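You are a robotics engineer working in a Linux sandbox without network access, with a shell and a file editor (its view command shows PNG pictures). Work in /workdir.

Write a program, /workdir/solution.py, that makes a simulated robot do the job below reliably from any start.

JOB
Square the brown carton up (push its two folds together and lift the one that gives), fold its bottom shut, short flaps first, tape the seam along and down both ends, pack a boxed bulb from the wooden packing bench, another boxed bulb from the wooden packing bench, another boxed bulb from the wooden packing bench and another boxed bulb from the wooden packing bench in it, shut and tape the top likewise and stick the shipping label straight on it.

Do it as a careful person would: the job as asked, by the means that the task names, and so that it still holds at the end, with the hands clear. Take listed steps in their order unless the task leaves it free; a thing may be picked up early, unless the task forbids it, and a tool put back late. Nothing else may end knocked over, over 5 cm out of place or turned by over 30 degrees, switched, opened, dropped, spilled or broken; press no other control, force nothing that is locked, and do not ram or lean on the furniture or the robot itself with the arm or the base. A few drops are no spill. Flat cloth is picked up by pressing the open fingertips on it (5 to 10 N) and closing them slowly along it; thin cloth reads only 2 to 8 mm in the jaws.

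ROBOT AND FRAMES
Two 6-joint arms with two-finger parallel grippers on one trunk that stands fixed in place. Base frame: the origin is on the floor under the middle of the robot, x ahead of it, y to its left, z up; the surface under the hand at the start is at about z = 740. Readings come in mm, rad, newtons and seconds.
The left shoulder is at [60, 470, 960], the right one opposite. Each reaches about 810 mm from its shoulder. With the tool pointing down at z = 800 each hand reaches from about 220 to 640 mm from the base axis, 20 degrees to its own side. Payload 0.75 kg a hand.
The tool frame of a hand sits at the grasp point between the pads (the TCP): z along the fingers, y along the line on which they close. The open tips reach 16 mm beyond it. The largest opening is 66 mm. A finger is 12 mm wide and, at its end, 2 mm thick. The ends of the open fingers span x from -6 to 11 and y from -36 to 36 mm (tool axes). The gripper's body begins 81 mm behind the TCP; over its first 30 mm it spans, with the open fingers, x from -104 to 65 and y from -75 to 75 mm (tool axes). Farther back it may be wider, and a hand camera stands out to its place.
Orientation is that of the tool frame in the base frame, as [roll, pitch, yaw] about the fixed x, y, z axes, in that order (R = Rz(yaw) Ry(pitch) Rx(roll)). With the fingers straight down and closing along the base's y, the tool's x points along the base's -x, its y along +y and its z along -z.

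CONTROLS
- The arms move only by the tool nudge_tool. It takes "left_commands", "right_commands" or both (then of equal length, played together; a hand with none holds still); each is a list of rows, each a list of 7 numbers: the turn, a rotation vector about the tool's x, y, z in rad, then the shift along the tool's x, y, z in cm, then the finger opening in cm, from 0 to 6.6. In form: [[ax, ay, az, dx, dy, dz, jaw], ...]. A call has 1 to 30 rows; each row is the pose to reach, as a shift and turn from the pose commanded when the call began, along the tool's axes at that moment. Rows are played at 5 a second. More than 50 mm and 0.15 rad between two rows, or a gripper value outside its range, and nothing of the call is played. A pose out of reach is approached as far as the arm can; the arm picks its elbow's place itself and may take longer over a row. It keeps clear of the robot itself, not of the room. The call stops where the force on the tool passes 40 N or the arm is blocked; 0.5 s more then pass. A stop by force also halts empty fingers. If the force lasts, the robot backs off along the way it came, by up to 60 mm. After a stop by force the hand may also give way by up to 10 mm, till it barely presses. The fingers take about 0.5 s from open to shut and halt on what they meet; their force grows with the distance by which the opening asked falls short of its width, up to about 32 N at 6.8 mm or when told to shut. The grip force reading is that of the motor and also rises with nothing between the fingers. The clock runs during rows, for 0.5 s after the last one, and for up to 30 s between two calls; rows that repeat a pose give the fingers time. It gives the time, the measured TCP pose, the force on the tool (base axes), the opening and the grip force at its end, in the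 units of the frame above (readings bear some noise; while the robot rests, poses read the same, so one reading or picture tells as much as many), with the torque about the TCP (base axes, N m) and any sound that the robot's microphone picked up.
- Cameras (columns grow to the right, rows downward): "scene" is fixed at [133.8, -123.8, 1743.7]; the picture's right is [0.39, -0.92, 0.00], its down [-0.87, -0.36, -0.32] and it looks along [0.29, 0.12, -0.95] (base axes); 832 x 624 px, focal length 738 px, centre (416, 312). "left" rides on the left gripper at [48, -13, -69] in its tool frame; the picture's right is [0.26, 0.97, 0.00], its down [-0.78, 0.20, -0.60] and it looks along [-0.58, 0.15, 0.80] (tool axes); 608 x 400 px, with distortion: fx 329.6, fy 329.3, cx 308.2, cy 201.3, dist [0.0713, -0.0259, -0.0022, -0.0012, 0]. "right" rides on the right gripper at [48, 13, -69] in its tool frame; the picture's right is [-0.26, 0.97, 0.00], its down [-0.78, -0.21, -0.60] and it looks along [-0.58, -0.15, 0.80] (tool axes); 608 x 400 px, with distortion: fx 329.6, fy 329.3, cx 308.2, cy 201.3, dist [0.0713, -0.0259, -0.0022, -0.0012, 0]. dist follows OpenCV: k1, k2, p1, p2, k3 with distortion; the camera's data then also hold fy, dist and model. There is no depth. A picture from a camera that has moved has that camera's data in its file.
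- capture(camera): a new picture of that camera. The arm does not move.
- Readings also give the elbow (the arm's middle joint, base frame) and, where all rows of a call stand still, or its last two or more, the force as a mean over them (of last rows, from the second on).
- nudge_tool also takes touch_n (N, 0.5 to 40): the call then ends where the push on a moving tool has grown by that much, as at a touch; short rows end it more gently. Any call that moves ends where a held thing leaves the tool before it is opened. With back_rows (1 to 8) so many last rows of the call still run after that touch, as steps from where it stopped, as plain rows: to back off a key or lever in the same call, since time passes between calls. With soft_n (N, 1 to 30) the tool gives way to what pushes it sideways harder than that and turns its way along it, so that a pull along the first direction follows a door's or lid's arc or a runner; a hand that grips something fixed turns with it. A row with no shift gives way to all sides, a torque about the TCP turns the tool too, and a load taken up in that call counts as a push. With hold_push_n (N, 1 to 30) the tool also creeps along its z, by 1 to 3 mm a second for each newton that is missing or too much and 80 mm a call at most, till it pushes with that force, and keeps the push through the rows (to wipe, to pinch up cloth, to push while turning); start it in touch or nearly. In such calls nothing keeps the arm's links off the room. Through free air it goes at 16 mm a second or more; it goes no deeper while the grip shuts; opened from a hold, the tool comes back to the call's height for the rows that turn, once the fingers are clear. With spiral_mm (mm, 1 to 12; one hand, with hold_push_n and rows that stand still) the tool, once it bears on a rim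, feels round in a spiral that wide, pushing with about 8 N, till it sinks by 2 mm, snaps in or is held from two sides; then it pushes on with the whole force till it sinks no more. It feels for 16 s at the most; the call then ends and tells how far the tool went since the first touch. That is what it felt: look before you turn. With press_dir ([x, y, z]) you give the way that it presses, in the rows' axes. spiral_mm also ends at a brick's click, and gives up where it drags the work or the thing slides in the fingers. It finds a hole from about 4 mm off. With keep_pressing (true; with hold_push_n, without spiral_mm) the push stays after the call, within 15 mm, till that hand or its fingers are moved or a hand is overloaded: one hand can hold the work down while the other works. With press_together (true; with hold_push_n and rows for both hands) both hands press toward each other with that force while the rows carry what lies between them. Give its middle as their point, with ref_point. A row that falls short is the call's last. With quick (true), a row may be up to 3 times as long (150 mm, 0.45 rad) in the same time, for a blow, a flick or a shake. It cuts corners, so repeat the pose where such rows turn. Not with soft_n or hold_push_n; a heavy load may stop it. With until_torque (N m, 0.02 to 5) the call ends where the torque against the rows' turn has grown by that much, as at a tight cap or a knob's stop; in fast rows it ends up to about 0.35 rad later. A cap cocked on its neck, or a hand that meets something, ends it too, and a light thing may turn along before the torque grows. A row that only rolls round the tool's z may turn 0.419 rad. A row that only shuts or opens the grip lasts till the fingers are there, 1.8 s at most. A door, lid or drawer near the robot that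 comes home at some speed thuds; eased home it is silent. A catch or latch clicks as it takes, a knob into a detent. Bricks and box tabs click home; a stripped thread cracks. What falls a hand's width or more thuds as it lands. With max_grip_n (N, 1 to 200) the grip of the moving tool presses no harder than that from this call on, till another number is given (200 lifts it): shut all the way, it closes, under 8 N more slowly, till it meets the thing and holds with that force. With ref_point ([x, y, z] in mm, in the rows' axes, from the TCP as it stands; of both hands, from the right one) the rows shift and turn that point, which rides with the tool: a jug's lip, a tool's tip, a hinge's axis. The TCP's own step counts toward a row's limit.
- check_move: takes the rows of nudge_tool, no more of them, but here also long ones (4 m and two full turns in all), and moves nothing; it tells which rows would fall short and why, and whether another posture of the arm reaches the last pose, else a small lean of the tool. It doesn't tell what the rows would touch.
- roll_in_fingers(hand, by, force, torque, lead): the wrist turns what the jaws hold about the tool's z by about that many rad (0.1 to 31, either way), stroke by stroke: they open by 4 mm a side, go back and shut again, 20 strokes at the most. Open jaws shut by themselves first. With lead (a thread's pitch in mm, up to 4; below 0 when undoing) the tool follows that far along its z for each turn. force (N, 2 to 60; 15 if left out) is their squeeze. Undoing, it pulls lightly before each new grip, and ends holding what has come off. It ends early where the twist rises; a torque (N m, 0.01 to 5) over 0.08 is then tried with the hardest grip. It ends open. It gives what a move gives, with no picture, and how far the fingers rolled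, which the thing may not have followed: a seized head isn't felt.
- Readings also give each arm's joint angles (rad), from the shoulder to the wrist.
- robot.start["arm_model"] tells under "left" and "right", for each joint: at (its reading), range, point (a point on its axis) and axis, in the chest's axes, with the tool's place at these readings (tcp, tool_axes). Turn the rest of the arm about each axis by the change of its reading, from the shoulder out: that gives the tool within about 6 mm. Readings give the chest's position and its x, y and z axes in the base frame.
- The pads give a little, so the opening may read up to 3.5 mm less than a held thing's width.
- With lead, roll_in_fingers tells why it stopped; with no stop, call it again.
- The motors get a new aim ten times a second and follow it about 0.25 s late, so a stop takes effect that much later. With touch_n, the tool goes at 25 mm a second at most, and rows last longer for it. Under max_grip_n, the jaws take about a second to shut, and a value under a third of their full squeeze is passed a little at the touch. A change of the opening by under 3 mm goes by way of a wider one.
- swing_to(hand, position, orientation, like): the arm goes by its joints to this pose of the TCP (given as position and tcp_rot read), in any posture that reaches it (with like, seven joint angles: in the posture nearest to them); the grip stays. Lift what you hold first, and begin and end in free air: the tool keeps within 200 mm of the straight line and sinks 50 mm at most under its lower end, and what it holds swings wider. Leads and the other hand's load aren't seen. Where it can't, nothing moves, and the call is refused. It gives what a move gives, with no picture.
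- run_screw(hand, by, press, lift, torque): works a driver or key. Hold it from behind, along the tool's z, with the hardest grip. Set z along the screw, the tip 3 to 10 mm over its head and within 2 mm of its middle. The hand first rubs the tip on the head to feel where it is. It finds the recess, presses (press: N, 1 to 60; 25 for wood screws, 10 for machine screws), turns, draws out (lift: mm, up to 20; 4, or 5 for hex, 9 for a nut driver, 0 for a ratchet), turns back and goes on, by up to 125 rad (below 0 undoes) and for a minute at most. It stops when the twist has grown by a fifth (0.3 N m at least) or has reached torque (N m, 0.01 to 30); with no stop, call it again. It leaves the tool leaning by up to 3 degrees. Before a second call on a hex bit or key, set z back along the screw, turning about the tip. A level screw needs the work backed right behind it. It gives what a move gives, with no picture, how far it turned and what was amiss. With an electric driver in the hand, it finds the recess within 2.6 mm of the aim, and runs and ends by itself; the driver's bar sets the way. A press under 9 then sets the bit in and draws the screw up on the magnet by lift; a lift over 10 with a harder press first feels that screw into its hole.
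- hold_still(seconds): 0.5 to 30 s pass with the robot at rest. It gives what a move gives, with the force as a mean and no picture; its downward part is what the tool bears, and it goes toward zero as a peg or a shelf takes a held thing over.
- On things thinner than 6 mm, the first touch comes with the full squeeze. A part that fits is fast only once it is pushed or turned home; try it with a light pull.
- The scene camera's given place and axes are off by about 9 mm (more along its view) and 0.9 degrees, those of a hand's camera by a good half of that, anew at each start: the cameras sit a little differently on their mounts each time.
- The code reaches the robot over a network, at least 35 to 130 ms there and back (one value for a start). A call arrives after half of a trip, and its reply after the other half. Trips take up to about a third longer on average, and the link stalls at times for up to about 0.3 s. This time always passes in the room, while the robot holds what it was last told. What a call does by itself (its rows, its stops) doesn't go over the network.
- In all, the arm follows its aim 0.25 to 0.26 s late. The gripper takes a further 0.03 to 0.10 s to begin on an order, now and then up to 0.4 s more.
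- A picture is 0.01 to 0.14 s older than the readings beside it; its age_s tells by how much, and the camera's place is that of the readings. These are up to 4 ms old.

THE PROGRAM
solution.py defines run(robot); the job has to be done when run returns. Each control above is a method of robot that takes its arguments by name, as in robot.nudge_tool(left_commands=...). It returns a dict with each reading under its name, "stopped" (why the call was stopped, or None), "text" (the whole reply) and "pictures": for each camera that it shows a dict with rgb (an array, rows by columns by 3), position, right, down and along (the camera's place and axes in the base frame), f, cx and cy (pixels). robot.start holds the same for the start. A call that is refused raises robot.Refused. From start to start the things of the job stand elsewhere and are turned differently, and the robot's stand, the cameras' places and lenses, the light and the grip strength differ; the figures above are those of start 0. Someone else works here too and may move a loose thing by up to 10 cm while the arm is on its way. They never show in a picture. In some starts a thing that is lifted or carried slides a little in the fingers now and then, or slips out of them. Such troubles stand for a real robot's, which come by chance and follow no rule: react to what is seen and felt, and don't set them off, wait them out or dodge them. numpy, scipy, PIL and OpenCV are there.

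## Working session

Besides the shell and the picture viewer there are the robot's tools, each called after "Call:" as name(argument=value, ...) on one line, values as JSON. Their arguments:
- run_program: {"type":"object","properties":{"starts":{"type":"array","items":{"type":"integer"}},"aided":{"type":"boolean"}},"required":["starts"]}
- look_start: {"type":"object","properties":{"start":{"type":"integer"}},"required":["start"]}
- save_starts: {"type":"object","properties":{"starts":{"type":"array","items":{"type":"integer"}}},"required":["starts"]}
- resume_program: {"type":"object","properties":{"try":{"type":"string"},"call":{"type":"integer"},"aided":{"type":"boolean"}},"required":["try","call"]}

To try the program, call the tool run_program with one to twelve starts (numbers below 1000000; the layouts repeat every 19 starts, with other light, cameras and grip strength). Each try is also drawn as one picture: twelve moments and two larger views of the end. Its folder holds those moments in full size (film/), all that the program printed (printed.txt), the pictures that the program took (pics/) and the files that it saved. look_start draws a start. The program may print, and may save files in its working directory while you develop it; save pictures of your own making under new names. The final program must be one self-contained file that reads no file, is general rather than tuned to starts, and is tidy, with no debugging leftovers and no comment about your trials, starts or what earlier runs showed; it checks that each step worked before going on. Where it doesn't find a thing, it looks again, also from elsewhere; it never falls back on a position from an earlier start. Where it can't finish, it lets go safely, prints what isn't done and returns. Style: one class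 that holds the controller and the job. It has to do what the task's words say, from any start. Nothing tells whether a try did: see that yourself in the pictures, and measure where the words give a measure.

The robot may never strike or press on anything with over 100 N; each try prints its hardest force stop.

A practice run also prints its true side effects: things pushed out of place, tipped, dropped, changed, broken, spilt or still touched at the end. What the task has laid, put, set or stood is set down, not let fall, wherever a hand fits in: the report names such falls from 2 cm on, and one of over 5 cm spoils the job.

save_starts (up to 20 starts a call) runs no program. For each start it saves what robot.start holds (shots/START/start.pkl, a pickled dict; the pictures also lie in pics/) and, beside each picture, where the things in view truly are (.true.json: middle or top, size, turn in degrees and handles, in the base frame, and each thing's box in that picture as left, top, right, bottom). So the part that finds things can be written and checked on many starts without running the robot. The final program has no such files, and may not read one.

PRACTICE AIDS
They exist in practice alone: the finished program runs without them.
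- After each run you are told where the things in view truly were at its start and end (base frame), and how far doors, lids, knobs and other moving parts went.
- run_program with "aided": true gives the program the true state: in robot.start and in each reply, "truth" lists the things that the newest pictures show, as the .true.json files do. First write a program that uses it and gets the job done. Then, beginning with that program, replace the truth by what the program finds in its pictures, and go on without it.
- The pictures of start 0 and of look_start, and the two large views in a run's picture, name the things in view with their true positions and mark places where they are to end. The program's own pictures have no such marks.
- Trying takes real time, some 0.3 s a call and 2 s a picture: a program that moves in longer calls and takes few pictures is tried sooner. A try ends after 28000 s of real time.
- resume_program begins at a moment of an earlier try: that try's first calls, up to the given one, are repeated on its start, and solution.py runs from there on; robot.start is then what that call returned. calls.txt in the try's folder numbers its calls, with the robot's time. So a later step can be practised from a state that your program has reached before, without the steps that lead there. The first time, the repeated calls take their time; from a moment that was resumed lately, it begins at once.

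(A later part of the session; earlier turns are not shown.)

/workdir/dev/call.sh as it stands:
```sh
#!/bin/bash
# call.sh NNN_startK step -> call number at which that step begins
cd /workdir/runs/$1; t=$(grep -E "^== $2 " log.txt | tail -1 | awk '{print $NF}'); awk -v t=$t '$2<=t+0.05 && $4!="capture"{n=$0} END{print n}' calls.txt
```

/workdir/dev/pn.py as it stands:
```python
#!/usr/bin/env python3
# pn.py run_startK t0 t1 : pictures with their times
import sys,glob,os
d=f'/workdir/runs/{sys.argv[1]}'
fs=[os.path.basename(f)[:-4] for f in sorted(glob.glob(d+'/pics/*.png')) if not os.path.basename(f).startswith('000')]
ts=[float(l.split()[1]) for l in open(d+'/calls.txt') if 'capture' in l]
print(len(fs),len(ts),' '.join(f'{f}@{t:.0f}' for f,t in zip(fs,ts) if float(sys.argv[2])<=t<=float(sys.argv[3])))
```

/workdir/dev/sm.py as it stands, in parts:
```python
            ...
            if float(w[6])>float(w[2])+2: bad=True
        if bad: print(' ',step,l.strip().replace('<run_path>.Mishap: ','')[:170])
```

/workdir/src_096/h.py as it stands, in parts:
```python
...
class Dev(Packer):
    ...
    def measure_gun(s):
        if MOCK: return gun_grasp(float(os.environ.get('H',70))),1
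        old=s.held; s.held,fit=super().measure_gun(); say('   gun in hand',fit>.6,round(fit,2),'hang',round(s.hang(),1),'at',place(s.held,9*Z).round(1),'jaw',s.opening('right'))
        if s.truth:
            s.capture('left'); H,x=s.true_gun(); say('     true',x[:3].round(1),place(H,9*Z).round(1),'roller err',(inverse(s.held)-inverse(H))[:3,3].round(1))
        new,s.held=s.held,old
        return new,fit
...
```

Call:
run_program(starts=[46,47,48,49,50,51,52,53,54,64])

```text
start 46: the program ran to its end; ended at 1397 s after 638 calls; force stops 0; side effects: none; picture: runs/096_start46/film.png
truly, at the start (base frame, mm): brown carton middle [385.0, -109.0, 742.0], turned -82.0 degrees; boxed bulb middle [342.0, 121.0, 764.0], turned -4.0 degrees; brown carton inside top [336.0, -116.0, 823.0], turned -82.0 degrees; boxed bulb middle [462.0, 106.0, 764.0], turned 159.0 degrees; boxed bulb middle [369.0, 192.0, 764.0], turned 1.0 degrees; boxed bulb middle [562.0, 208.0, 764.0], turned 19.0 degrees; shipping label middle [678.0, 167.0, 815.0], turned -89.0 degrees; brown carton left bottom flap middle [288.0, -82.0, 748.0], turned to 0.0 degrees (shut 90.0, open 0.0); brown carton left wall middle [379.0, -69.0, 748.0], turned to 2.0 degrees (shut 90.0, open 0.0); brown carton front bottom flap middle [290.0, -122.0, 742.0], turned to 0.0 degrees (shut 90.0, open 0.0); brown carton left top flap middle [471.0, -57.0, 748.0], turned to 0.0 degrees (shut 90.0, open 0.0); brown carton front top flap middle [480.0, -96.0, 742.0], turned to 0.0 degrees (shut 90.0, open 0.0); brown carton back bottom flap middle [312.0, -281.0, 751.0], turned to 0.0 degrees (shut 90.0, open 0.0); brown carton back wall middle [407.0, -268.0, 751.0], turned to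 178.0 degrees (shut 90.0, open 0.0); brown carton back top flap middle [502.0, -254.0, 751.0], turned to 0.0 degrees (shut 90.0, open 0.0); carton leaflet middle [694.0, -125.0, 873.0], turned -90.0 degrees
truly, at the end (base frame, mm): brown carton middle [452.0, -148.0, 797.0], turned -43.0 degrees; shipping label middle [419.0, -182.0, 855.0], turned -134.0 degrees; brown carton back top flap middle [367.0, -237.0, 853.0], turned to 90.1 degrees (shut 90.0, open 0.0); brown carton back wall middle [339.0, -267.0, 797.0], turned to 90.2 degrees (shut 90.0, open 0.0); brown carton right top flap middle [454.0, -263.0, 849.0], turned to 90.0 degrees (shut 90.0, open 0.0); brown carton right wall middle [484.0, -291.0, 797.0], turned to 89.8 degrees (shut 90.0, open 0.0); brown carton front top flap middle [424.0, -177.0, 853.0], turned to 90.3 degrees (shut 90.0, open 0.0); brown carton left top flap middle [337.0, -151.0, 849.0], turned to 90.0 degrees (shut 90.0, open 0.0); red tape gun middle [491.0, -498.0, 769.0], turned -18.0 degrees; brown carton left wall middle [307.0, -123.0, 797.0], turned to 89.8 degrees (shut 90.0, open 0.0)
truly, parts that move: brown carton left bottom flap turns from 90 (shut) to 0 (open) degrees: 0 at the start, 0 to 96.1 on the way, 89.7 at the end; brown carton left wall turns from 90 (shut) to 0 (open) degrees: 2 at the start, 2 to 133.1 on the way, 89.8 at the end; brown carton front bottom flap turns from 90 (shut) to 0 (open) degrees: 0 at the start, 0 to 90.3 on the way, 90 at the end; brown carton left top flap turns from 90 (shut) to 0 (open) degrees: 0 at the start, 0 to 96.5 on the way, 90 at the end; brown carton front top flap turns from 90 (shut) to 0 (open) degrees: 0 at the start, -43.1 to 90.3 on the way, 90.3 at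 the end; brown carton back bottom flap turns from 90 (shut) to 0 (open) degrees: 0 at the start, 0 to 90.3 on the way, 90 at the end; brown carton back wall turns from 90 (shut) to 0 (open) degrees: 178 at the start, 46.9 to 178 on the way, 90.2 at the end; brown carton back top flap turns from 90 (shut) to 0 (open) degrees: 0 at the start, -39.4 to 90.3 on the way, 90.1 at the end

start 47: the program ran to its end; ended at 1443 s after 660 calls; force stops 0; side effects: none; picture: runs/096_start47/film.png
truly, at the start (base frame, mm): brown carton middle [405.0, -106.0, 742.0], turned -78.0 degrees; boxed bulb middle [484.0, 74.0, 764.0], turned 2.0 degrees; brown carton inside top [357.0, -116.0, 823.0], turned -78.0 degrees; boxed bulb middle [463.0, 151.0, 764.0], turned 1.0 degrees; boxed bulb middle [347.0, 85.0, 764.0], turned 9.0 degrees; boxed bulb middle [347.0, 188.0, 764.0], turned 23.0 degrees; shipping label middle [589.0, 140.0, 815.0], turned -89.0 degrees; brown carton left bottom flap middle [307.0, -86.0, 748.0], turned to 0.0 degrees (shut 90.0, open 0.0); brown carton front bottom flap middle [311.0, -126.0, 742.0], turned to 0.0 degrees (shut 90.0, open 0.0); brown carton left wall middle [397.0, -67.0, 748.0], turned to 2.0 degrees (shut 90.0, open 0.0); brown carton back bottom flap middle [344.0, -282.0, 751.0], turned to 0.0 degrees (shut 90.0, open 0.0); label feeder middle [615.0, 141.0, 777.0], turned -89.0 degrees; brown carton left top flap middle [487.0, -47.0, 748.0], turned to 0.0 degrees (shut 90.0, open 0.0); brown carton back wall middle [439.0, -262.0, 751.0], turned to 178.0 degrees (shut 90.0, open 0.0); brown carton front top flap middle [500.0, -86.0, 742.0], turned to 0.0 degrees (shut 90.0, open 0.0); brown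 carton back top flap middle [533.0, -242.0, 751.0], turned to 0.0 degrees (shut 90.0, open 0.0)
truly, at the end (base frame, mm): brown carton middle [447.0, -151.0, 797.0], turned -44.0 degrees; shipping label middle [413.0, -186.0, 855.0], turned -134.0 degrees; brown carton back top flap middle [362.0, -240.0, 853.0], turned to 90.0 degrees (shut 90.0, open 0.0); brown carton back wall middle [334.0, -269.0, 797.0], turned to 90.1 degrees (shut 90.0, open 0.0); brown carton right top flap middle [449.0, -267.0, 849.0], turned to 90.0 degrees (shut 90.0, open 0.0); brown carton right wall middle [478.0, -295.0, 797.0], turned to 89.9 degrees (shut 90.0, open 0.0); brown carton front top flap middle [419.0, -181.0, 853.0], turned to 90.3 degrees (shut 90.0, open 0.0); brown carton left top flap middle [332.0, -154.0, 849.0], turned to 90.0 degrees (shut 90.0, open 0.0); brown carton left wall middle [303.0, -126.0, 797.0], turned to 89.9 degrees (shut 90.0, open 0.0); label feeder middle [615.0, 141.0, 777.0], turned -89.0 degrees; red tape gun middle [593.0, -572.0, 769.0], turned 8.0 degrees
truly, parts that move: brown carton left bottom flap turns from 90 (shut) to 0 (open) degrees: 0 at the start, 0 to 96.1 on the way, 89.7 at the end; brown carton front bottom flap turns from 90 (shut) to 0 (open) degrees: 0 at the start, 0 to 90.3 on the way, 90 at the end; brown carton left wall turns from 90 (shut) to 0 (open) degrees: 2 at the start, 2 to 133.4 on the way, 89.9 at the end; brown carton back bottom flap turns from 90 (shut) to 0 (open) degrees: 0 at the start, 0 to 90.3 on the way, 90 at the end; brown carton left top flap turns from 90 (shut) to 0 (open) degrees: 0 at the start, 0 to 96.1 on the way, 90 at the end; brown carton back wall turns from 90 (shut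) to 0 (open) degrees: 178 at the start, 46.6 to 178 on the way, 90.1 at the end; brown carton front top flap turns from 90 (shut) to 0 (open) degrees: 0 at the start, -40.9 to 90.3 on the way, 90.3 at the end; brown carton back top flap turns from 90 (shut) to 0 (open) degrees: 0 at the start, -39.3 to 90.3 on the way, 90 at the end
Trying to move the bulbs out of the way: the bulb is not in the fingers

start 48: the program ran to its end; ended at 1435 s after 650 calls; force stops 0; side effects: none; picture: runs/096_start48/film.png
truly, at the start (base frame, mm): brown carton middle [390.0, -40.0, 742.0], turned -90.0 degrees; boxed bulb middle [467.0, 173.0, 764.0], turned 148.0 degrees; brown carton inside top [340.0, -40.0, 823.0], turned -90.0 degrees; boxed bulb middle [309.0, 265.0, 764.0], turned -4.0 degrees; boxed bulb middle [435.0, 264.0, 764.0], turned 5.0 degrees; boxed bulb middle [303.0, 170.0, 764.0], turned 3.0 degrees; shipping label middle [575.0, 215.0, 815.0], turned -90.0 degrees; brown carton left bottom flap middle [298.0, 0.0, 748.0], turned to 0.0 degrees (shut 90.0, open 0.0); brown carton front bottom flap middle [294.0, -40.0, 742.0], turned to 0.0 degrees (shut 90.0, open 0.0); brown carton left wall middle [390.0, 0.0, 748.0], turned to 2.0 degrees (shut 90.0, open 0.0); brown carton back bottom flap middle [294.0, -200.0, 751.0], turned to 0.0 degrees (shut 90.0, open 0.0); brown carton back wall middle [390.0, -200.0, 751.0], turned to 178.0 degrees (shut 90.0, open 0.0); brown carton left top flap middle [482.0, 0.0, 748.0], turned to 0.0 degrees (shut 90.0, open 0.0); brown carton front top flap middle [486.0, -40.0, 742.0], turned to 0.0 degrees (shut 90.0, open 0.0); label feeder middle [601.0, 215.0, 777.0], turned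 -90.0 degrees; brown carton back top flap middle [486.0, -200.0, 751.0], turned to 0.0 degrees (shut 90.0, open 0.0)
truly, at the end (base frame, mm): brown carton middle [423.0, -150.0, 797.0], turned -44.0 degrees; shipping label middle [390.0, -183.0, 855.0], turned -134.0 degrees; brown carton back top flap middle [338.0, -238.0, 853.0], turned to 90.1 degrees (shut 90.0, open 0.0); brown carton right top flap middle [425.0, -265.0, 849.0], turned to 90.0 degrees (shut 90.0, open 0.0); brown carton back wall middle [310.0, -268.0, 797.0], turned to 90.1 degrees (shut 90.0, open 0.0); red tape gun middle [426.0, -447.0, 769.0], turned 5.0 degrees; brown carton right wall middle [454.0, -293.0, 797.0], turned to 89.9 degrees (shut 90.0, open 0.0); brown carton front top flap middle [395.0, -179.0, 853.0], turned to 90.3 degrees (shut 90.0, open 0.0); brown carton left top flap middle [308.0, -152.0, 849.0], turned to 90.0 degrees (shut 90.0, open 0.0); brown carton left wall middle [278.0, -124.0, 797.0], turned to 89.9 degrees (shut 90.0, open 0.0); label feeder middle [601.0, 215.0, 777.0], turned -90.0 degrees; carton leaflet middle [642.0, -90.0, 873.0], turned -90.0 degrees
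truly, parts that move: brown carton left bottom flap turns from 90 (shut) to 0 (open) degrees: 0 at the start, 0 to 96.4 on the way, 89.7 at the end; brown carton front bottom flap turns from 90 (shut) to 0 (open) degrees: 0 at the start, 0 to 90.3 on the way, 90 at the end; brown carton left wall turns from 90 (shut) to 0 (open) degrees: 2 at the start, 2 to 132 on the way, 89.9 at the end; brown carton back bottom flap turns from 90 (shut) to 0 (open) degrees: 0 at the start, 0 to 90.3 on the way, 90 at the end; brown carton back wall turns from 90 (shut) to 0 (open) degrees: 178 at the start, 48 to 178 on the way, 90.1 at the end; brown carton left top flap turns from 90 (shut) to 0 (open) degrees: 0 at the start, 0 to 96.6 on the way, 90 at the end; brown carton front top flap turns from 90 (shut) to 0 (open) degrees: 0 at the start, -41.6 to 90.3 on the way, 90.3 at the end; brown carton back top flap turns from 90 (shut) to 0 (open) degrees: 0 at the start, -40.2 to 90.3 on the way, 90.1 at the end
Trying to pack bulb 4: the bulb is not in the fingers

start 49: the program ran to its end; ended at 1542 s after 675 calls; force stops 0; side effects: none; picture: runs/096_start49/film.png
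truly, at the start (base frame, mm): boxed bulb middle [540.0, 179.0, 764.0], turned -13.0 degrees; brown carton inside top [316.0, -136.0, 823.0], turned -74.0 degrees; boxed bulb middle [335.0, 136.0, 764.0], turned 0.0 degrees; boxed bulb middle [330.0, 241.0, 764.0], turned 13.0 degrees; boxed bulb middle [494.0, 77.0, 764.0], turned 58.0 degrees; shipping label middle [645.0, 216.0, 815.0], turned -98.0 degrees; brown carton left bottom flap middle [264.0, -110.0, 748.0], turned to 0.0 degrees (shut 90.0, open 0.0); brown carton left wall middle [353.0, -84.0, 748.0], turned to 2.0 degrees (shut 90.0, open 0.0); brown carton front bottom flap middle [272.0, -150.0, 742.0], turned to 0.0 degrees (shut 90.0, open 0.0); brown carton left top flap middle [441.0, -58.0, 748.0], turned to 0.0 degrees (shut 90.0, open 0.0); brown carton front top flap middle [456.0, -95.0, 742.0], turned to 0.0 degrees (shut 90.0, open 0.0); brown carton back bottom flap middle [317.0, -303.0, 751.0], turned to 0.0 degrees (shut 90.0, open 0.0); brown carton back wall middle [409.0, -276.0, 751.0], turned to 178.0 degrees (shut 90.0, open 0.0); label feeder middle [671.0, 212.0, 777.0], turned -98.0 degrees; brown carton back top flap middle [502.0, -248.0, 751.0], turned to 0.0 degrees (shut 90.0, open 0.0)
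truly, at the end (base frame, mm): brown carton middle [447.0, -148.0, 797.0], turned -44.0 degrees; shipping label middle [414.0, -182.0, 855.0], turned -134.0 degrees; brown carton back top flap middle [362.0, -236.0, 853.0], turned to 90.1 degrees (shut 90.0, open 0.0); brown carton back wall middle [333.0, -266.0, 797.0], turned to 90.1 degrees (shut 90.0, open 0.0); brown carton right top flap middle [449.0, -263.0, 849.0], turned to 90.0 degrees (shut 90.0, open 0.0); brown carton right wall middle [478.0, -291.0, 797.0], turned to 89.9 degrees (shut 90.0, open 0.0); brown carton front top flap middle [419.0, -177.0, 853.0], turned to 90.3 degrees (shut 90.0, open 0.0); brown carton left top flap middle [332.0, -150.0, 849.0], turned to 90.0 degrees (shut 90.0, open 0.0); brown carton left wall middle [302.0, -122.0, 797.0], turned to 89.9 degrees (shut 90.0, open 0.0); red tape gun middle [510.0, -544.0, 769.0], turned 17.0 degrees; label feeder middle [671.0, 212.0, 777.0], turned -98.0 degrees
truly, parts that move: brown carton left bottom flap turns from 90 (shut) to 0 (open) degrees: 0 at the start, 0 to 96 on the way, 89.7 at the end; brown carton left wall turns from 90 (shut) to 0 (open) degrees: 2 at the start, 2 to 133.5 on the way, 89.9 at the end; brown carton front bottom flap turns from 90 (shut) to 0 (open) degrees: 0 at the start, 0 to 90.3 on the way, 90 at the end; brown carton left top flap turns from 90 (shut) to 0 (open) degrees: 0 at the start, 0 to 96.3 on the way, 90 at the end; brown carton front top flap turns from 90 (shut) to 0 (open) degrees: 0 at the start, -42.5 to 90.3 on the way, 90.3 at the end; brown carton back bottom flap turns from 90 (shut) to 0 (open) degrees: 0 at the start, 0 to 90.3 on the way, 90 at the end; brown carton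 back wall turns from 90 (shut) to 0 (open) degrees: 178 at the start, 46.5 to 178 on the way, 90.1 at the end; brown carton back top flap turns from 90 (shut) to 0 (open) degrees: 0 at the start, -42.3 to 90.3 on the way, 90.1 at the end
Trying to move the bulbs out of the way: it is not where it was

start 50: the program ran to its end; ended at 1592 s after 732 calls; force stops 0; side effects: none; picture: runs/096_start50/film.png
truly, at the start (base frame, mm): brown carton middle [361.0, -160.0, 742.0], turned -74.0 degrees; boxed bulb middle [532.0, 24.0, 764.0], turned -5.0 degrees; brown carton inside top [313.0, -174.0, 823.0], turned -74.0 degrees; boxed bulb middle [382.0, 34.0, 764.0], turned -2.0 degrees; boxed bulb middle [364.0, 146.0, 764.0], turned -30.0 degrees; boxed bulb middle [488.0, 128.0, 764.0], turned 17.0 degrees; shipping label middle [629.0, 134.0, 815.0], turned -91.0 degrees; brown carton left wall middle [349.0, -121.0, 748.0], turned to 2.0 degrees (shut 90.0, open 0.0); brown carton left bottom flap middle [261.0, -147.0, 748.0], turned to 0.0 degrees (shut 90.0, open 0.0); brown carton front bottom flap middle [268.0, -187.0, 742.0], turned to 0.0 degrees (shut 90.0, open 0.0); brown carton left top flap middle [438.0, -95.0, 748.0], turned to 0.0 degrees (shut 90.0, open 0.0); brown carton front top flap middle [453.0, -133.0, 742.0], turned to 0.0 degrees (shut 90.0, open 0.0); brown carton back wall middle [406.0, -313.0, 751.0], turned to 178.0 degrees (shut 90.0, open 0.0); brown carton back bottom flap middle [313.0, -340.0, 751.0], turned to 0.0 degrees (shut 90.0, open 0.0); brown carton back top flap middle [498.0, -286.0, 751.0], turned to 0.0 degrees (shut 90.0, open 0.0); carton leaflet middle [692.0, -240.0, 873.0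], turned -90.0 degrees
truly, at the end (base frame, mm): brown carton middle [453.0, -152.0, 797.0], turned -45.0 degrees; shipping label middle [419.0, -184.0, 855.0], turned -135.0 degrees; brown carton back top flap middle [366.0, -239.0, 853.0], turned to 90.1 degrees (shut 90.0, open 0.0); brown carton back wall middle [337.0, -268.0, 797.0], turned to 90.1 degrees (shut 90.0, open 0.0); brown carton right top flap middle [453.0, -267.0, 849.0], turned to 90.0 degrees (shut 90.0, open 0.0); brown carton right wall middle [481.0, -296.0, 797.0], turned to 89.9 degrees (shut 90.0, open 0.0); brown carton front top flap middle [424.0, -181.0, 853.0], turned to 90.3 degrees (shut 90.0, open 0.0); brown carton left top flap middle [337.0, -153.0, 849.0], turned to 90.0 degrees (shut 90.0, open 0.0); brown carton left wall middle [309.0, -124.0, 797.0], turned to 89.9 degrees (shut 90.0, open 0.0); label feeder middle [655.0, 134.0, 777.0], turned -91.0 degrees; red tape gun middle [541.0, -635.0, 769.0], turned -6.0 degrees
truly, parts that move: brown carton left wall turns from 90 (shut) to 0 (open) degrees: 2 at the start, 2 to 132.1 on the way, 89.9 at the end; brown carton left bottom flap turns from 90 (shut) to 0 (open) degrees: 0 at the start, 0 to 96.1 on the way, 89.7 at the end; brown carton front bottom flap turns from 90 (shut) to 0 (open) degrees: 0 at the start, 0 to 90.3 on the way, 90 at the end; brown carton left top flap turns from 90 (shut) to 0 (open) degrees: 0 at the start, 0 to 96.4 on the way, 90 at the end; brown carton front top flap turns from 90 (shut) to 0 (open) degrees: 0 at the start, -40.9 to 90.3 on the way, 90.3 at the end; brown carton back wall turns from 90 (shut) to 0 (open) degrees: 178 at the start, 47.9 to 178 on the way, 90.1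 at the end; brown carton back bottom flap turns from 90 (shut) to 0 (open) degrees: 0 at the start, 0 to 90.3 on the way, 90 at the end; brown carton back top flap turns from 90 (shut) to 0 (open) degrees: 0 at the start, -42.4 to 90.3 on the way, 90.1 at the end
Trying to tape the bottom: the arm was stopped
Trying to pack bulb 4: the arm was stopped
Trying to pack bulb 4: the bulb is not in the fingers

start 51: the program ran to its end; ended at 1444 s after 614 calls; force stops 0; side effects: none; picture: runs/096_start51/film.png
truly, at the start (base frame, mm): brown carton middle [390.0, -117.0, 742.0], turned -80.0 degrees; boxed bulb middle [496.0, 71.0, 764.0], turned 21.0 degrees; brown carton inside top [341.0, -126.0, 823.0], turned -80.0 degrees; boxed bulb middle [340.0, 120.0, 764.0], turned 18.0 degrees; boxed bulb middle [337.0, 257.0, 764.0], turned -4.0 degrees; boxed bulb middle [521.0, 216.0, 764.0], turned 13.0 degrees; shipping label middle [631.0, 168.0, 815.0], turned -97.0 degrees; brown carton left bottom flap middle [292.0, -94.0, 748.0], turned to 0.0 degrees (shut 90.0, open 0.0); brown carton front bottom flap middle [295.0, -134.0, 742.0], turned to 0.0 degrees (shut 90.0, open 0.0); brown carton left wall middle [383.0, -78.0, 748.0], turned to 2.0 degrees (shut 90.0, open 0.0); brown carton left top flap middle [474.0, -62.0, 748.0], turned to 0.0 degrees (shut 90.0, open 0.0); brown carton front top flap middle [485.0, -101.0, 742.0], turned to 0.0 degrees (shut 90.0, open 0.0); brown carton back bottom flap middle [323.0, -292.0, 751.0], turned to 0.0 degrees (shut 90.0, open 0.0); brown carton back wall middle [418.0, -275.0, 751.0], turned to 178.0 degrees (shut 90.0, open 0.0); brown carton back top flap middle [513.0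, -258.0, 751.0], turned to 0.0 degrees (shut 90.0, open 0.0)
truly, at the end (base frame, mm): brown carton middle [446.0, -152.0, 797.0], turned -45.0 degrees; boxed bulb middle [461.0, -219.0, 771.0], turned 133.0 degrees; boxed bulb middle [381.0, -138.0, 771.0], turned -45.0 degrees; shipping label middle [631.0, 168.0, 815.0], turned -97.0 degrees; brown carton back top flap middle [353.0, -245.0, 879.0], turned to 50.3 degrees (shut 90.0, open 0.0); brown carton back wall middle [331.0, -267.0, 797.0], turned to 90.1 degrees (shut 90.0, open 0.0); brown carton right top flap middle [446.0, -267.0, 851.0], turned to 87.2 degrees (shut 90.0, open 0.0); brown carton right wall middle [475.0, -296.0, 797.0], turned to 89.9 degrees (shut 90.0, open 0.0); brown carton front top flap middle [424.0, -174.0, 879.0], turned to 50.4 degrees (shut 90.0, open 0.0); brown carton left top flap middle [331.0, -152.0, 851.0], turned to 87.2 degrees (shut 90.0, open 0.0); brown carton left wall middle [302.0, -123.0, 797.0], turned to 89.9 degrees (shut 90.0, open 0.0); red tape gun middle [533.0, -621.0, 827.0], turned -94.0 degrees; brown carton front bottom flap middle [418.0, -180.0, 742.0], turned to 90.0 degrees (shut 90.0, open 0.0)
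truly, parts that move: brown carton left bottom flap turns from 90 (shut) to 0 (open) degrees: 0 at the start, 0 to 96 on the way, 89.7 at the end; brown carton front bottom flap turns from 90 (shut) to 0 (open) degrees: 0 at the start, 0 to 90.3 on the way, 90 at the end; brown carton left wall turns from 90 (shut) to 0 (open) degrees: 2 at the start, 2 to 133.1 on the way, 89.9 at the end; brown carton left top flap turns from 90 (shut) to 0 (open) degrees: 0 at the start, 0 to 96.1 on the way, 87.2 at the end; brown carton front top flap turns from 90 (shut) to 0 (open) degrees: 0 at the start, -41.6 to 90.3 on the way, 50.4 at the end; brown carton back bottom flap turns from 90 (shut) to 0 (open) degrees: 0 at the start, 0 to 90.3 on the way, 90 at the end; brown carton back wall turns from 90 (shut) to 0 (open) degrees: 178 at the start, 46.9 to 178 on the way, 90.1 at the end; brown carton back top flap turns from 90 (shut) to 0 (open) degrees: 0 at the start, -41.6 to 90.3 on the way, 50.3 at the end
Trying to tape the bottom: the arm was stopped
Trying to tape the top: the tape gun is not to be seen
Trying to tape the top: the tape gun is not to be seen
Trying to tape the top: the tape gun is not to be seen
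Trying to tape the top: the tape gun is not to be seen
Trying to tape the top: the tape gun is not to be seen

start 52: the program ran to its end; ended at 1012 s after 468 calls; force stops 0; side effects: none; picture: runs/096_start52/film.png
truly, at the start (base frame, mm): brown carton middle [440.0, -90.0, 742.0], turned -90.0 degrees; boxed bulb middle [353.0, 120.0, 764.0], turned 3.0 degrees; brown carton inside top [390.0, -90.0, 823.0], turned -90.0 degrees; boxed bulb middle [536.0, 111.0, 764.0], turned -102.0 degrees; boxed bulb middle [485.0, 214.0, 764.0], turned 5.0 degrees; boxed bulb middle [359.0, 215.0, 764.0], turned -4.0 degrees; shipping label middle [625.0, 165.0, 815.0], turned -90.0 degrees; brown carton left bottom flap middle [348.0, -50.0, 748.0], turned to 0.0 degrees (shut 90.0, open 0.0); brown carton front bottom flap middle [344.0, -90.0, 742.0], turned to 0.0 degrees (shut 90.0, open 0.0); brown carton left wall middle [440.0, -50.0, 748.0], turned to 2.0 degrees (shut 90.0, open 0.0); brown carton back bottom flap middle [344.0, -250.0, 751.0], turned to 0.0 degrees (shut 90.0, open 0.0); brown carton back wall middle [440.0, -250.0, 751.0], turned to 178.0 degrees (shut 90.0, open 0.0); brown carton left top flap middle [532.0, -50.0, 748.0], turned to 0.0 degrees (shut 90.0, open 0.0); brown carton front top flap middle [536.0, -90.0, 742.0], turned to 0.0 degrees (shut 90.0, open 0.0); brown carton right bottom flap middle [348.0, -290.0, 745.0], turned to -0.0 degrees (shut 90.0, open 0.0); label feeder middle [651.0, 165.0, 777.0], turned -90.0 degrees
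truly, at the end (base frame, mm): brown carton middle [327.0, -260.0, 876.0], turned -43.0 degrees; boxed bulb middle [290.0, 384.0, 764.0], turned 91.0 degrees; boxed bulb middle [363.0, 384.0, 764.0], turned 91.0 degrees; boxed bulb middle [436.0, 384.0, 764.0], turned 91.0 degrees; boxed bulb middle [512.0, 387.0, 764.0], turned 91.0 degrees; shipping label middle [625.0, 165.0, 815.0], turned -90.0 degrees; brown carton front bottom flap middle [349.0, -237.0, 957.0], turned to 51.5 degrees (shut 90.0, open 0.0); red tape gun middle [322.0, -416.0, 781.0], turned 10.0 degrees; brown carton right bottom flap middle [442.0, -257.0, 930.0], turned to 87.2 degrees (shut 90.0, open 0.0); brown carton right wall middle [472.0, -284.0, 876.0], turned to 89.9 degrees (shut 90.0, open 0.0); brown carton front top flap middle [328.0, -259.0, 780.0], turned to 1.4 degrees (shut 90.0, open 0.0); brown carton left bottom flap middle [324.0, -145.0, 930.0], turned to 87.2 degrees (shut 90.0, open 0.0); brown carton back bottom flap middle [418.0, -164.0, 957.0], turned to 51.5 degrees (shut 90.0, open 0.0); brown carton right top flap middle [472.0, -284.0, 784.0], turned to 0.0 degrees (shut 90.0, open 0.0); brown carton left wall middle [295.0, -117.0, 876.0], turned to 89.9 degrees (shut 90.0, open 0.0); brown carton back wall middle [440.0, -141.0, 876.0], turned to 90.1 degrees (shut 90.0, open 0.0)
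truly, parts that move: brown carton left bottom flap turns from 90 (shut) to 0 (open) degrees: 0 at the start, 0 to 96.3 on the way, 87.2 at the end; brown carton front bottom flap turns from 90 (shut) to 0 (open) degrees: 0 at the start, 0 to 90.3 on the way, 51.5 at the end; brown carton left wall turns from 90 (shut) to 0 (open) degrees: 2 at the start, 2 to 133.9 on the way, 89.9 at the end; brown carton back bottom flap turns from 90 (shut) to 0 (open) degrees: 0 at the start, 0 to 90.3 on the way, 51.5 at the end; brown carton back wall turns from 90 (shut) to 0 (open) degrees: 178 at the start, 46.1 to 178 on the way, 90.1 at the end; brown carton left top flap turns from 90 (shut) to 0 (open) degrees: 0 at the start, 0 to 0.3 on the way, 0.3 at the end; brown carton front top flap turns from 90 (shut) to 0 (open) degrees: 0 at the start, -0.1 to 2 on the way, 1.4 at the end; brown carton right bottom flap turns from 90 (shut) to 0 (open) degrees: -0 at the start, -0 to 96.4 on the way, 87.2 at the end
Trying to move the bulbs out of the way: the bulb is not in the fingers
Trying to square the carton up: the blank does not open
Trying to tape the bottom: the arm was stopped
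Trying to tape the bottom: the arm was stopped
Trying to tape the bottom: the tape gun is not to be seen
Trying to tape the bottom: the tape gun is not to be seen
Trying to tape the bottom: the tape gun is not to be seen

start 53: the program ran to its end; ended at 1457 s after 667 calls; force stops 0; side effects: none; picture: runs/096_start53/film.png
truly, at the start (base frame, mm): brown carton middle [390.0, -140.0, 742.0], turned -90.0 degrees; boxed bulb middle [435.0, 164.0, 764.0], turned 5.0 degrees; brown carton inside top [340.0, -140.0, 823.0], turned -90.0 degrees; boxed bulb middle [450.0, 67.0, 764.0], turned -64.0 degrees; boxed bulb middle [309.0, 165.0, 764.0], turned -4.0 degrees; boxed bulb middle [303.0, 70.0, 764.0], turned 3.0 degrees; shipping label middle [575.0, 115.0, 815.0], turned -90.0 degrees; brown carton left bottom flap middle [298.0, -100.0, 748.0], turned to 0.0 degrees (shut 90.0, open 0.0); brown carton front bottom flap middle [294.0, -140.0, 742.0], turned to 0.0 degrees (shut 90.0, open 0.0); brown carton left wall middle [390.0, -100.0, 748.0], turned to 2.0 degrees (shut 90.0, open 0.0); brown carton back bottom flap middle [294.0, -300.0, 751.0], turned to 0.0 degrees (shut 90.0, open 0.0); brown carton left top flap middle [482.0, -100.0, 748.0], turned to 0.0 degrees (shut 90.0, open 0.0); brown carton front top flap middle [486.0, -140.0, 742.0], turned to 0.0 degrees (shut 90.0, open 0.0); brown carton back wall middle [390.0, -300.0, 751.0], turned to 178.0 degrees (shut 90.0, open 0.0); label feeder middle [601.0, 115.0, 777.0], turned -90.0 degrees; brown carton right bottom flap middle [298.0, -340.0, 745.0], turned to -0.0 degrees (shut 90.0, open 0.0)
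truly, at the end (base frame, mm): brown carton middle [302.0, -274.0, 876.0], turned -44.0 degrees; boxed bulb middle [279.0, 341.0, 764.0], turned 90.0 degrees; boxed bulb middle [353.0, 337.0, 764.0], turned -90.0 degrees; boxed bulb middle [426.0, 338.0, 764.0], turned 90.0 degrees; boxed bulb middle [498.0, 336.0, 764.0], turned -92.0 degrees; brown carton front bottom flap middle [324.0, -252.0, 958.0], turned to 50.2 degrees (shut 90.0, open 0.0); brown carton right bottom flap middle [417.0, -273.0, 930.0], turned to 87.1 degrees (shut 90.0, open 0.0); brown carton right wall middle [446.0, -301.0, 876.0], turned to 89.9 degrees (shut 90.0, open 0.0); brown carton front top flap middle [303.0, -273.0, 780.0], turned to 1.7 degrees (shut 90.0, open 0.0); brown carton back bottom flap middle [395.0, -180.0, 958.0], turned to 50.1 degrees (shut 90.0, open 0.0); brown carton left bottom flap middle [301.0, -159.0, 930.0], turned to 87.1 degrees (shut 90.0, open 0.0); brown carton right top flap middle [446.0, -301.0, 784.0], turned to -0.0 degrees (shut 90.0, open 0.0); red tape gun middle [423.0, -548.0, 769.0], turned 5.0 degrees; brown carton back wall middle [416.0, -157.0, 876.0], turned to 90.1 degrees (shut 90.0, open 0.0); brown carton left top flap middle [272.0, -130.0, 784.0], turned to 0.0 degrees (shut 90.0, open 0.0); carton leaflet middle [642.0, -190.0, 873.0], turned -90.0 degrees
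truly, parts that move: brown carton left bottom flap turns from 90 (shut) to 0 (open) degrees: 0 at the start, 0 to 96.1 on the way, 87.1 at the end; brown carton front bottom flap turns from 90 (shut) to 0 (open) degrees: 0 at the start, 0 to 90.3 on the way, 50.2 at the end; brown carton left wall turns from 90 (shut) to 0 (open) degrees: 2 at the start, 2 to 132.2 on the way, 89.9 at the end; brown carton back bottom flap turns from 90 (shut) to 0 (open) degrees: 0 at the start, 0 to 90.3 on the way, 50.1 at the end; brown carton left top flap turns from 90 (shut) to 0 (open) degrees: 0 at the start, 0 to 0 on the way, 0 at the end; brown carton front top flap turns from 90 (shut) to 0 (open) degrees: 0 at the start, -0.5 to 6.3 on the way, 1.7 at the end; brown carton back wall turns from 90 (shut) to 0 (open) degrees: 178 at the start, 47.8 to 178 on the way, 90.1 at the end; brown carton right bottom flap turns from 90 (shut) to 0 (open) degrees: -0 at the start, -0 to 95.8 on the way, 87.1 at the end
Trying to move the bulbs out of the way: the bulb is not in the fingers
Trying to tape the bottom: the tape gun sits badly in the fingers
Trying to tape the bottom: the tape gun sits badly in the fingers
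Trying to tape the bottom: the tape gun sits badly in the fingers
Trying to tape the bottom: the arm was stopped
Trying to tape the bottom: the tape gun sits badly in the fingers

start 54: the program ran to its end; ended at 1586 s after 704 calls; force stops 0; side effects: none; picture: runs/096_start54/film.png
truly, at the start (base frame, mm): brown carton middle [416.0, -228.0, 742.0], turned -80.0 degrees; boxed bulb middle [362.0, 162.0, 764.0], turned 22.0 degrees; brown carton inside top [367.0, -237.0, 823.0], turned -80.0 degrees; boxed bulb middle [339.0, 10.0, 764.0], turned -18.0 degrees; boxed bulb middle [497.0, 162.0, 764.0], turned 4.0 degrees; boxed bulb middle [468.0, 17.0, 764.0], turned 167.0 degrees; shipping label middle [631.0, 99.0, 815.0], turned -67.0 degrees; brown carton left bottom flap middle [317.0, -205.0, 748.0], turned to 0.0 degrees (shut 90.0, open 0.0); brown carton front bottom flap middle [321.0, -245.0, 742.0], turned to 0.0 degrees (shut 90.0, open 0.0); brown carton left wall middle [409.0, -189.0, 748.0], turned to 2.0 degrees (shut 90.0, open 0.0); brown carton left top flap middle [500.0, -173.0, 748.0], turned to 0.0 degrees (shut 90.0, open 0.0); label feeder middle [655.0, 109.0, 777.0], turned -67.0 degrees; brown carton front top flap middle [510.0, -212.0, 742.0], turned to 0.0 degrees (shut 90.0, open 0.0); brown carton back bottom flap middle [349.0, -403.0, 751.0], turned to 0.0 degrees (shut 90.0, open 0.0)
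truly, at the end (base frame, mm): brown carton middle [443.0, -156.0, 797.0], turned -44.0 degrees; shipping label middle [411.0, -185.0, 855.0], turned -136.0 degrees; brown carton back top flap middle [357.0, -245.0, 853.0], turned to 90.0 degrees (shut 90.0, open 0.0); brown carton back wall middle [329.0, -274.0, 797.0], turned to 90.1 degrees (shut 90.0, open 0.0); brown carton right top flap middle [444.0, -272.0, 849.0], turned to 90.0 degrees (shut 90.0, open 0.0); brown carton right wall middle [473.0, -300.0, 797.0], turned to 89.9 degrees (shut 90.0, open 0.0); brown carton front top flap middle [414.0, -186.0, 853.0], turned to 90.3 degrees (shut 90.0, open 0.0); brown carton left top flap middle [328.0, -159.0, 849.0], turned to 90.0 degrees (shut 90.0, open 0.0); brown carton left wall middle [298.0, -130.0, 797.0], turned to 89.9 degrees (shut 90.0, open 0.0); red tape gun middle [558.0, -567.0, 769.0], turned -4.0 degrees; label feeder middle [655.0, 109.0, 777.0], turned -67.0 degrees
truly, parts that move: brown carton left bottom flap turns from 90 (shut) to 0 (open) degrees: 0 at the start, 0 to 95.8 on the way, 89.7 at the end; brown carton front bottom flap turns from 90 (shut) to 0 (open) degrees: 0 at the start, 0 to 90.3 on the way, 90 at the end; brown carton left wall turns from 90 (shut) to 0 (open) degrees: 2 at the start, 2 to 133.8 on the way, 89.9 at the end; brown carton left top flap turns from 90 (shut) to 0 (open) degrees: 0 at the start, 0 to 96.3 on the way, 90 at the end; brown carton front top flap turns from 90 (shut) to 0 (open) degrees: 0 at the start, -42.1 to 90.3 on the way, 90.3 at the end; brown carton back bottom flap turns from 90 (shut) to 0 (open) degrees: 0 at the start, 0 to 90.3 on the way, 90 at the end; brown carton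 back wall turns from 90 (shut) to 0 (open) degrees: 178 at the start, 46.2 to 178 on the way, 90.1 at the end; brown carton back top flap turns from 90 (shut) to 0 (open) degrees: 0 at the start, -40.8 to 90.3 on the way, 90 at the end
Trying to tape the bottom: the arm was stopped

start 64: the program ran to its end; ended at 1217 s after 571 calls; force stops 1, the hardest at 44 N; side effects: none; picture: runs/096_start64/film.png
truly, at the start (base frame, mm): brown carton middle [390.0, -126.0, 742.0], turned -103.0 degrees; boxed bulb middle [315.0, 192.0, 764.0], turned -4.0 degrees; brown carton inside top [342.0, -115.0, 823.0], turned -103.0 degrees; boxed bulb middle [428.0, 75.0, 764.0], turned -78.0 degrees; boxed bulb middle [317.0, 74.0, 764.0], turned -12.0 degrees; boxed bulb middle [434.0, 202.0, 764.0], turned 3.0 degrees; shipping label middle [562.0, 113.0, 815.0], turned -93.0 degrees; label feeder middle [588.0, 111.0, 777.0], turned -93.0 degrees; brown carton left bottom flap middle [309.0, -67.0, 748.0], turned to 0.0 degrees (shut 90.0, open 0.0); brown carton front bottom flap middle [296.0, -105.0, 742.0], turned to 0.0 degrees (shut 90.0, open 0.0); brown carton left wall middle [399.0, -87.0, 748.0], turned to 2.0 degrees (shut 90.0, open 0.0); brown carton back bottom flap middle [261.0, -261.0, 751.0], turned to 0.0 degrees (shut 90.0, open 0.0); brown carton back wall middle [355.0, -282.0, 751.0], turned to 178.0 degrees (shut 90.0, open 0.0); brown carton left top flap middle [489.0, -107.0, 748.0], turned to 0.0 degrees (shut 90.0, open 0.0); brown carton front top flap middle [484.0, -147.0, 742.0], turned to 0.0 degrees (shut 90.0, open 0.0); brown carton back top flap middle [449.0, -303.0, 751.0], turned to 0.0 degrees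 (shut 90.0, open 0.0)
truly, at the end (base frame, mm): brown carton middle [297.0, -258.0, 876.0], turned -47.0 degrees; boxed bulb middle [274.0, 347.0, 764.0], turned 91.0 degrees; boxed bulb middle [344.0, 344.0, 764.0], turned 91.0 degrees; boxed bulb middle [420.0, 341.0, 764.0], turned 91.0 degrees; boxed bulb middle [493.0, 343.0, 764.0], turned -89.0 degrees; shipping label middle [562.0, 113.0, 815.0], turned -93.0 degrees; brown carton front bottom flap middle [320.0, -237.0, 958.0], turned to 50.2 degrees (shut 90.0, open 0.0); red tape gun middle [389.0, -528.0, 789.0], turned 11.0 degrees; brown carton left bottom flap middle [301.0, -143.0, 930.0], turned to 87.1 degrees (shut 90.0, open 0.0); brown carton back bottom flap middle [394.0, -167.0, 958.0], turned to 50.2 degrees (shut 90.0, open 0.0); brown carton right bottom flap middle [412.0, -261.0, 930.0], turned to 87.1 degrees (shut 90.0, open 0.0); brown carton left wall middle [274.0, -113.0, 876.0], turned to 89.9 degrees (shut 90.0, open 0.0); brown carton right wall middle [440.0, -291.0, 876.0], turned to 89.9 degrees (shut 90.0, open 0.0); brown carton right top flap middle [439.0, -290.0, 784.0], turned to 1.5 degrees (shut 90.0, open 0.0); brown carton front top flap middle [298.0, -257.0, 780.0], turned to 1.1 degrees (shut 90.0, open 0.0); brown carton left top flap middle [274.0, -113.0, 784.0], turned to 0.0 degrees (shut 90.0, open 0.0)
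truly, parts that move: brown carton left bottom flap turns from 90 (shut) to 0 (open) degrees: 0 at the start, 0 to 96.2 on the way, 87.1 at the end; brown carton front bottom flap turns from 90 (shut) to 0 (open) degrees: 0 at the start, 0 to 90.3 on the way, 50.2 at the end; brown carton left wall turns from 90 (shut) to 0 (open) degrees: 2 at the start, 2 to 132.6 on the way, 89.9 at the end; brown carton back bottom flap turns from 90 (shut) to 0 (open) degrees: 0 at the start, 0 to 90.3 on the way, 50.2 at the end; brown carton back wall turns from 90 (shut) to 0 (open) degrees: 178 at the start, 47.4 to 178 on the way, 90.1 at the end; brown carton left top flap turns from 90 (shut) to 0 (open) degrees: 0 at the start, 0 to 0 on the way, 0 at the end; brown carton front top flap turns from 90 (shut) to 0 (open) degrees: 0 at the start, 0 to 2.9 on the way, 1.1 at the end; brown carton back top flap turns from 90 (shut) to 0 (open) degrees: 0 at the start, -0.6 to 0.5 on the way, -0.3 at the end
Trying to move the bulbs out of the way: the bulb is not in the fingers
Trying to move the bulbs out of the way: the arm was stopped
Trying to move the bulbs out of the way: the arm was stopped
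Trying to square the carton up: the arm was stopped
Trying to tape the bottom: the arm was stopped
Trying to tape the bottom: the tape gun is not to be seen
Trying to tape the bottom: the tape gun sits badly in the fingers
Trying to tape the bottom: the arm was stopped
ABORT SystemError('too many retreats')
```

```bash
cd /workdir; for k in 51 52 53 64 50 54; do echo "#### $k"; sed -n '/^== 10 /,$p' runs/096_start$k/log.txt | awk '/^== 11 /{skip=1} /^== 22 /{skip=0} /^== 23 /{skip=1} !skip' | grep -E "^==|gun|grip right|RETREAT|STOP|^t[0-9]|heard|UNREACH" | sed -E 's/<run_path>.Mishap: //; s/ +/ /g; s/; the commanded.*//; s/stopped in row//; s/, .(move|follow|play|swing):.*//; s/confirm gun_s/cf/; s/ d \[.*fit/ fit/; s/tint.*//; s/grip right/g/; s/gun in hand/H/; s/ at \[/[/; s/F\[.*\] j/j/' | cut -c1-110 | awk '/^ (g|cf|gun) /{printf "%s;", $0; next} {print}' | uniq | head -42; done
```

```text
#### 51
== 10 tape the bottom 454.0
 gun (684 -570 -14) ; cf (684 -570 -14) fit 0.83 89 ; g 22.0 8.1; g 21.7 20.7; H True 0.87 hang 71.9[-218.9 34. -12.5] jaw 21.7
 >> heard: snap run_tape:1540
 g 22.0 9.2;t652.1 put_gun_back:1562 r [461 -480 920] e[-18 4 154] j17.7
 STOP  14 (right hand): the held thing left the tool
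RETREAT the arm was stopped ['tape:1581', 'put_gun_back:1562'
== 22 tape the top 1113.3
RETREAT the tape gun is not to be seen ['tape:1578', 'fetch_gun:1428', 'gun_in_place:1372', 'find_gun:1921', '
#### 52
== 10 tape the bottom 575.4
 gun (618 -539 4) ; cf (619 -539 4) fit 0.89 90 ; g 22.1 7.4;t653.2 take_gun:1395 r [436 -520 876] e[-123 -10 -92] j7.9
 STOP  11 (right hand): the held thing left the tool
RETREAT the arm was stopped ['tape:1578', 'fetch_gun:1428', 'take_gun:1395'
 gun (619 -556 4) ; cf (619 -556 4) fit 0.89 89 ; g 22.0 7.7; g 21.8 23.8; H True 0.88 hang 72.7[-221. 34. -12.4] jaw 21.8
t799.7 run_tape:1530 r [289 -103 1146] e[22 -21 -6] j0.0
 STOP  7 (right hand): the held thing left the tool
RETREAT the arm was stopped ['tape:1580', 'run_tape:1530', 'roll:1482'
 >> heard: thud 
RETREAT the tape gun is not to be seen ['tape:1578', 'fetch_gun:1428', 'gun_in_place:1372', 'find_gun:1921', '
#### 53
== 10 tape the bottom 493.5
 gun (570 -580 6) ; cf (571 -578 5) fit 0.85 93 ; g 22.1 8.0; g 22.0 22.0; H True 0.77 hang 53.6[-219.9 34. -12.1] jaw 21.9
 g 22.2 10.6; gun (568 -580 5) ; cf (569 -579 5) fit 0.82 93 ; g 22.1 7.1; g 22.0 21.7; H True 0.77 hang 54.7[-220.1 34. -12.1] jaw 22.0
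 g 22.2 11.0; gun (568 -581 5) ; cf (570 -579 5) fit 0.83 93 ; g 22.0 10.0; g 21.8 19.0; H True 0.89 hang 53.4[-220. 34. -12.3] jaw 21.8
 g 21.9 9.8;RETREAT the tape gun sits badly in the fingers ['tape:1578', 'fetch_gun:1434']
 gun (568 -580 5) ; cf (570 -577 5) fit 0.9 93 ; g 22.1 7.1; g 22.3 19.4; H True 0.81 hang 53.8[-220.4 34. -12.1] jaw 21.9
 g 22.1 10.6; gun (568 -580 5) ; cf (569 -579 5) fit 0.83 93 ; g 22.1 6.2; g 22.7 19.3; H True 0.7 hang 50.7[-220.1 34. -12.2] jaw 22.7
 g 22.9 10.2; gun (568 -583 5) ; cf (569 -581 5) fit 0.81 93 ; g 22.0 10.5; g 21.8 19.7; H True 0.89 hang 53.4[-219.9 34. -12.2] jaw 21.8
 g 21.9 10.2;RETREAT the tape gun sits badly in the fingers ['tape:1578', 'fetch_gun:1434']
 gun (569 -580 5) ; cf (570 -578 5) fit 0.85 93 ; g 22.1 7.4; g 21.9 19.8; H True 0.85 hang 55.2[-220. 34. -12.1] jaw 21.9
 g 22.0 10.0; gun (568 -581 5) ; cf (569 -579 5) fit 0.84 93 ; g 22.0 7.2; g 22.0 19.0; H True 0.78 hang 55.1[-220.3 34. -12.1] jaw 22.0
 g 22.1 10.9; gun (568 -582 5) ; cf (569 -580 5) fit 0.83 93 ; g 22.1 10.1; g 21.8 19.6; H True 0.89 hang 53.7[-220.1 34. -12.3] jaw 21.8
 g 21.9 10.1;RETREAT the tape gun sits badly in the fingers ['tape:1578', 'fetch_gun:1434']
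 gun (568 -580 5) ; cf (570 -579 5) fit 0.85 93 ; g 22.0 6.6;t1214.3 take_gun:1395 r [383 -562 868] e[-126 -12 -101] j6.0
 STOP  10 (right hand): the held thing left the tool
RETREAT the arm was stopped ['tape:1578', 'fetch_gun:1428', 'take_gun:1395'
 gun (571 -591 4) ; cf (572 -590 4) fit 0.83 92 ; g 21.9 5.5; g 22.2 22.4; H True 0.62 hang 53.2[-220.5 34. -12.1] jaw 22.2
 H True 0.74 hang 54.6[-220.3 34. -12.2] jaw 22.2
 g 22.4 10.7; gun (568 -582 5) ; cf (570 -580 5) fit 0.83 93 ; g 22.1 7.0; g 22.2 19.0; H True 0.68 hang 54.0[-219.8 34. -12.1] jaw 22.1
 g 22.3 10.7; gun (568 -582 5) ; cf (569 -581 5) fit 0.85 93 ; g 22.0 10.0; g 21.8 20.4; H True 0.87 hang 53.3[-220.1 34. -12.3] jaw 21.8
 g 21.9 10.7;RETREAT the tape gun sits badly in the fingers ['tape:1578', 'fetch_gun:1434']
#### 64
== 10 tape the bottom 588.7
 gun (630 -592 -3) ; cf (630 -592 -3) fit 0.77 91 ; g 22.9 8.2; g 21.8 20.0; H True 0.85 hang 54.6[-219.5 34. -12.3] jaw 21.8
 g 21.8 10.6; gun (630 -586 -1) ; cf (630 -586 -1) fit 0.81 91 ; g 22.6 7.8; g 22.6 18.7;t723.2 take_gun:1398 r [382 -561 1002] e[1 -1 4] j0.0
 STOP  12 (right hand): the held thing left the tool
RETREAT the arm was stopped ['tape:1578', 'fetch_gun:1428', 'take_gun:1398'
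RETREAT the tape gun is not to be seen ['tape:1578', 'fetch_gun:1428', 'gun_in_place:1372', 'find_gun:1921', '
 gun (422 -330 -147) ; >> shift gun (422 -330 -147) -1.0
 g 22.1 19.2; gun (618 -530 176) ; g 22.1 8.6; g 21.8 22.2; H True 0.7 hang 95.8[-222.6 34. -1.6] jaw 21.8
 g 21.8 10.1; g 21.8 20.0; H True 0.83 hang 58.6[-224.8 34. -3. ] jaw 21.8
 g 22.1 10.1; gun (638 -592 -3) ; cf (638 -592 -3) fit 0.76 91 ; g 22.9 6.7; g 22.4 18.9; H True 0.75 hang 70.3[-218.6 34. -12.6] jaw 22.4
 g 22.4 10.5; gun (632 -588 -1) ; cf (632 -588 -1) fit 0.84 92 ; g 22.6 9.9; g 22.1 22.2; H False 0.55 hang 50.9[-219.2 34. -12. ] jaw 22.1
 H True 0.69 hang 52.1[-219.7 34. -12. ] jaw 22.1
 g 22.1 10.5;RETREAT the tape gun sits badly in the fingers ['tape:1578', 'fetch_gun:1434']
 gun (629 -586 -1) ; cf (629 -586 -1) fit 0.82 91 ; g 22.6 6.5; g 22.4 21.5; H False 0.52 hang 51.7[-218.9 34. -11.9] jaw 22.1
 H False 0.55 hang 51.9[-219.8 34. -12. ] jaw 22.1
 H False 0.54 hang 49.8[-219.1 34. -11.6] jaw 22.1
 H True 0.62 hang 53.3[-219.5 34. -12.1] jaw 22.1
 g 22.4 10.4; gun (630 -588 -1) ; cf (630 -587 -1) fit 0.84 93 ; g 22.6 8.5; g 22.6 19.1; H False 0.48 hang 46.4[-219.4 34. -11.9] jaw 22.6
 H False 0.59 hang 51.1[-218.6 34. -12. ] jaw 22.6
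t1216.4 put_gun_back:1558 r [514 -551 973] e[2 1 6] j0.0
 STOP  7 (right hand): the held thing left the tool
RETREAT the arm was stopped ['tape:1578', 'fetch_gun:1433', 'put_gun_back:1558'
#### 50
== 10 tape the bottom 464.7
 gun (670 -698 -6) ; cf (671 -699 -6) fit 0.96 89 ; g 21.9 8.8;t519.9 take_gun:1395 r [423 -638 853] e[-135 14 -115] j0.0
 STOP  11 (right hand): the held thing left the tool
RETREAT the arm was stopped ['tape:1578', 'fetch_gun:1428', 'take_gun:1395'
 gun (625 -689 -4) ; >> shift gun (625 -689 -4) 1.0
 g 21.9 22.1; gun (674 -699 -6) ; cf (674 -700 -6) fit 0.91 91 ; g 21.9 8.3; g 21.9 21.8; H True 0.9 hang 74.2[-218.9 34. -12.4] jaw 21.9
 >> heard: snap run_tape:1538
 >> heard: snap run_tape:1540
 g 21.9 9.0;== 22 tape the top 1283.5
 gun (675 -699 -6) ; cf (675 -699 -6) fit 0.96 89 ; g 21.9 9.0; g 21.9 21.1; H True 0.9 hang 74.0[-219.2 34. -12.4] jaw 21.9
 >> heard: snap, rip, snap, rip, snap, rip, snap run_tape:1540
 g 21.9 9.1;
#### 54
== 10 tape the bottom 471.9
 gun (694 -642 -8) ; cf (694 -642 -8) fit 0.93 60 ; g 22.8 7.4; g 21.8 23.7;t542.2 settle_gun:1410 r [440 -558 1017] e[2 -4 0] j0.0
 STOP  30 (right hand): the held thing left the tool
RETREAT the arm was stopped ['tape:1578', 'fetch_gun:1429', 'settle_gun:1410'
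 gun (550 -505 -56) ; >> shift gun (550 -505 -56) 0.0
 g 34.0 23.1; gun (670 -601 -102) ; >> shift gun (670 -601 -102) -0.0
 g 32.0 23.8; gun (639 -764 -37) ; >> shift gun (639 -764 -37) 1.0
 g 21.8 23.6; gun (693 -648 -9) ; cf (693 -648 -9) fit 0.95 60 ; g 22.8 7.8; g 21.8 24.5; H True 0.9 hang 77.2[-221.4 34. -12.3] jaw 21.8
 g 21.8 8.9; g 21.8 21.4; H True 0.88 hang 63.5[-221.9 34. -13.6] jaw 21.8
 >> heard: snap run_tape:1540
 g 22.4 9.4;== 22 tape the top 1268.6
 gun (713 -631 -4) ; cf (712 -631 -4) fit 0.87 89 ; g 22.1 7.7; g 21.8 23.4; H True 0.87 hang 72.4[-221.1 34. -12.4] jaw 21.8
 >> heard: snap run_tape:1540
 g 22.1 8.5;
```

```bash
cd /workdir; python3 dev/pn.py 096_start51 1150 1260; python3 dev/pn.py 096_start52 799 900; python3 dev/pn.py 096_start64 723 850; dev/call.sh 096_start53 10; dev/call.sh 096_start64 10
```

```text
147 147 555_right@1157 558_right@1172 569_left@1200 570_right@1200 571_scene@1200 574_right@1211 577_right@1221 580_right@1235
108 108 428_left@818 429_right@818 430_scene@818 433_scene@825 441_left@838 442_right@839 443_scene@839 446_right@848 449_right@858 452_right@872 463_left@899 464_right@899 465_scene@899
120 120 399_left@743 400_right@744 401_scene@744 404_right@752 407_right@762 410_right@776 421_left@803 422_right@803 423_scene@803 426_right@814 437_right@843
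232 493.5 s hold_still
295 588.7 s hold_still
```

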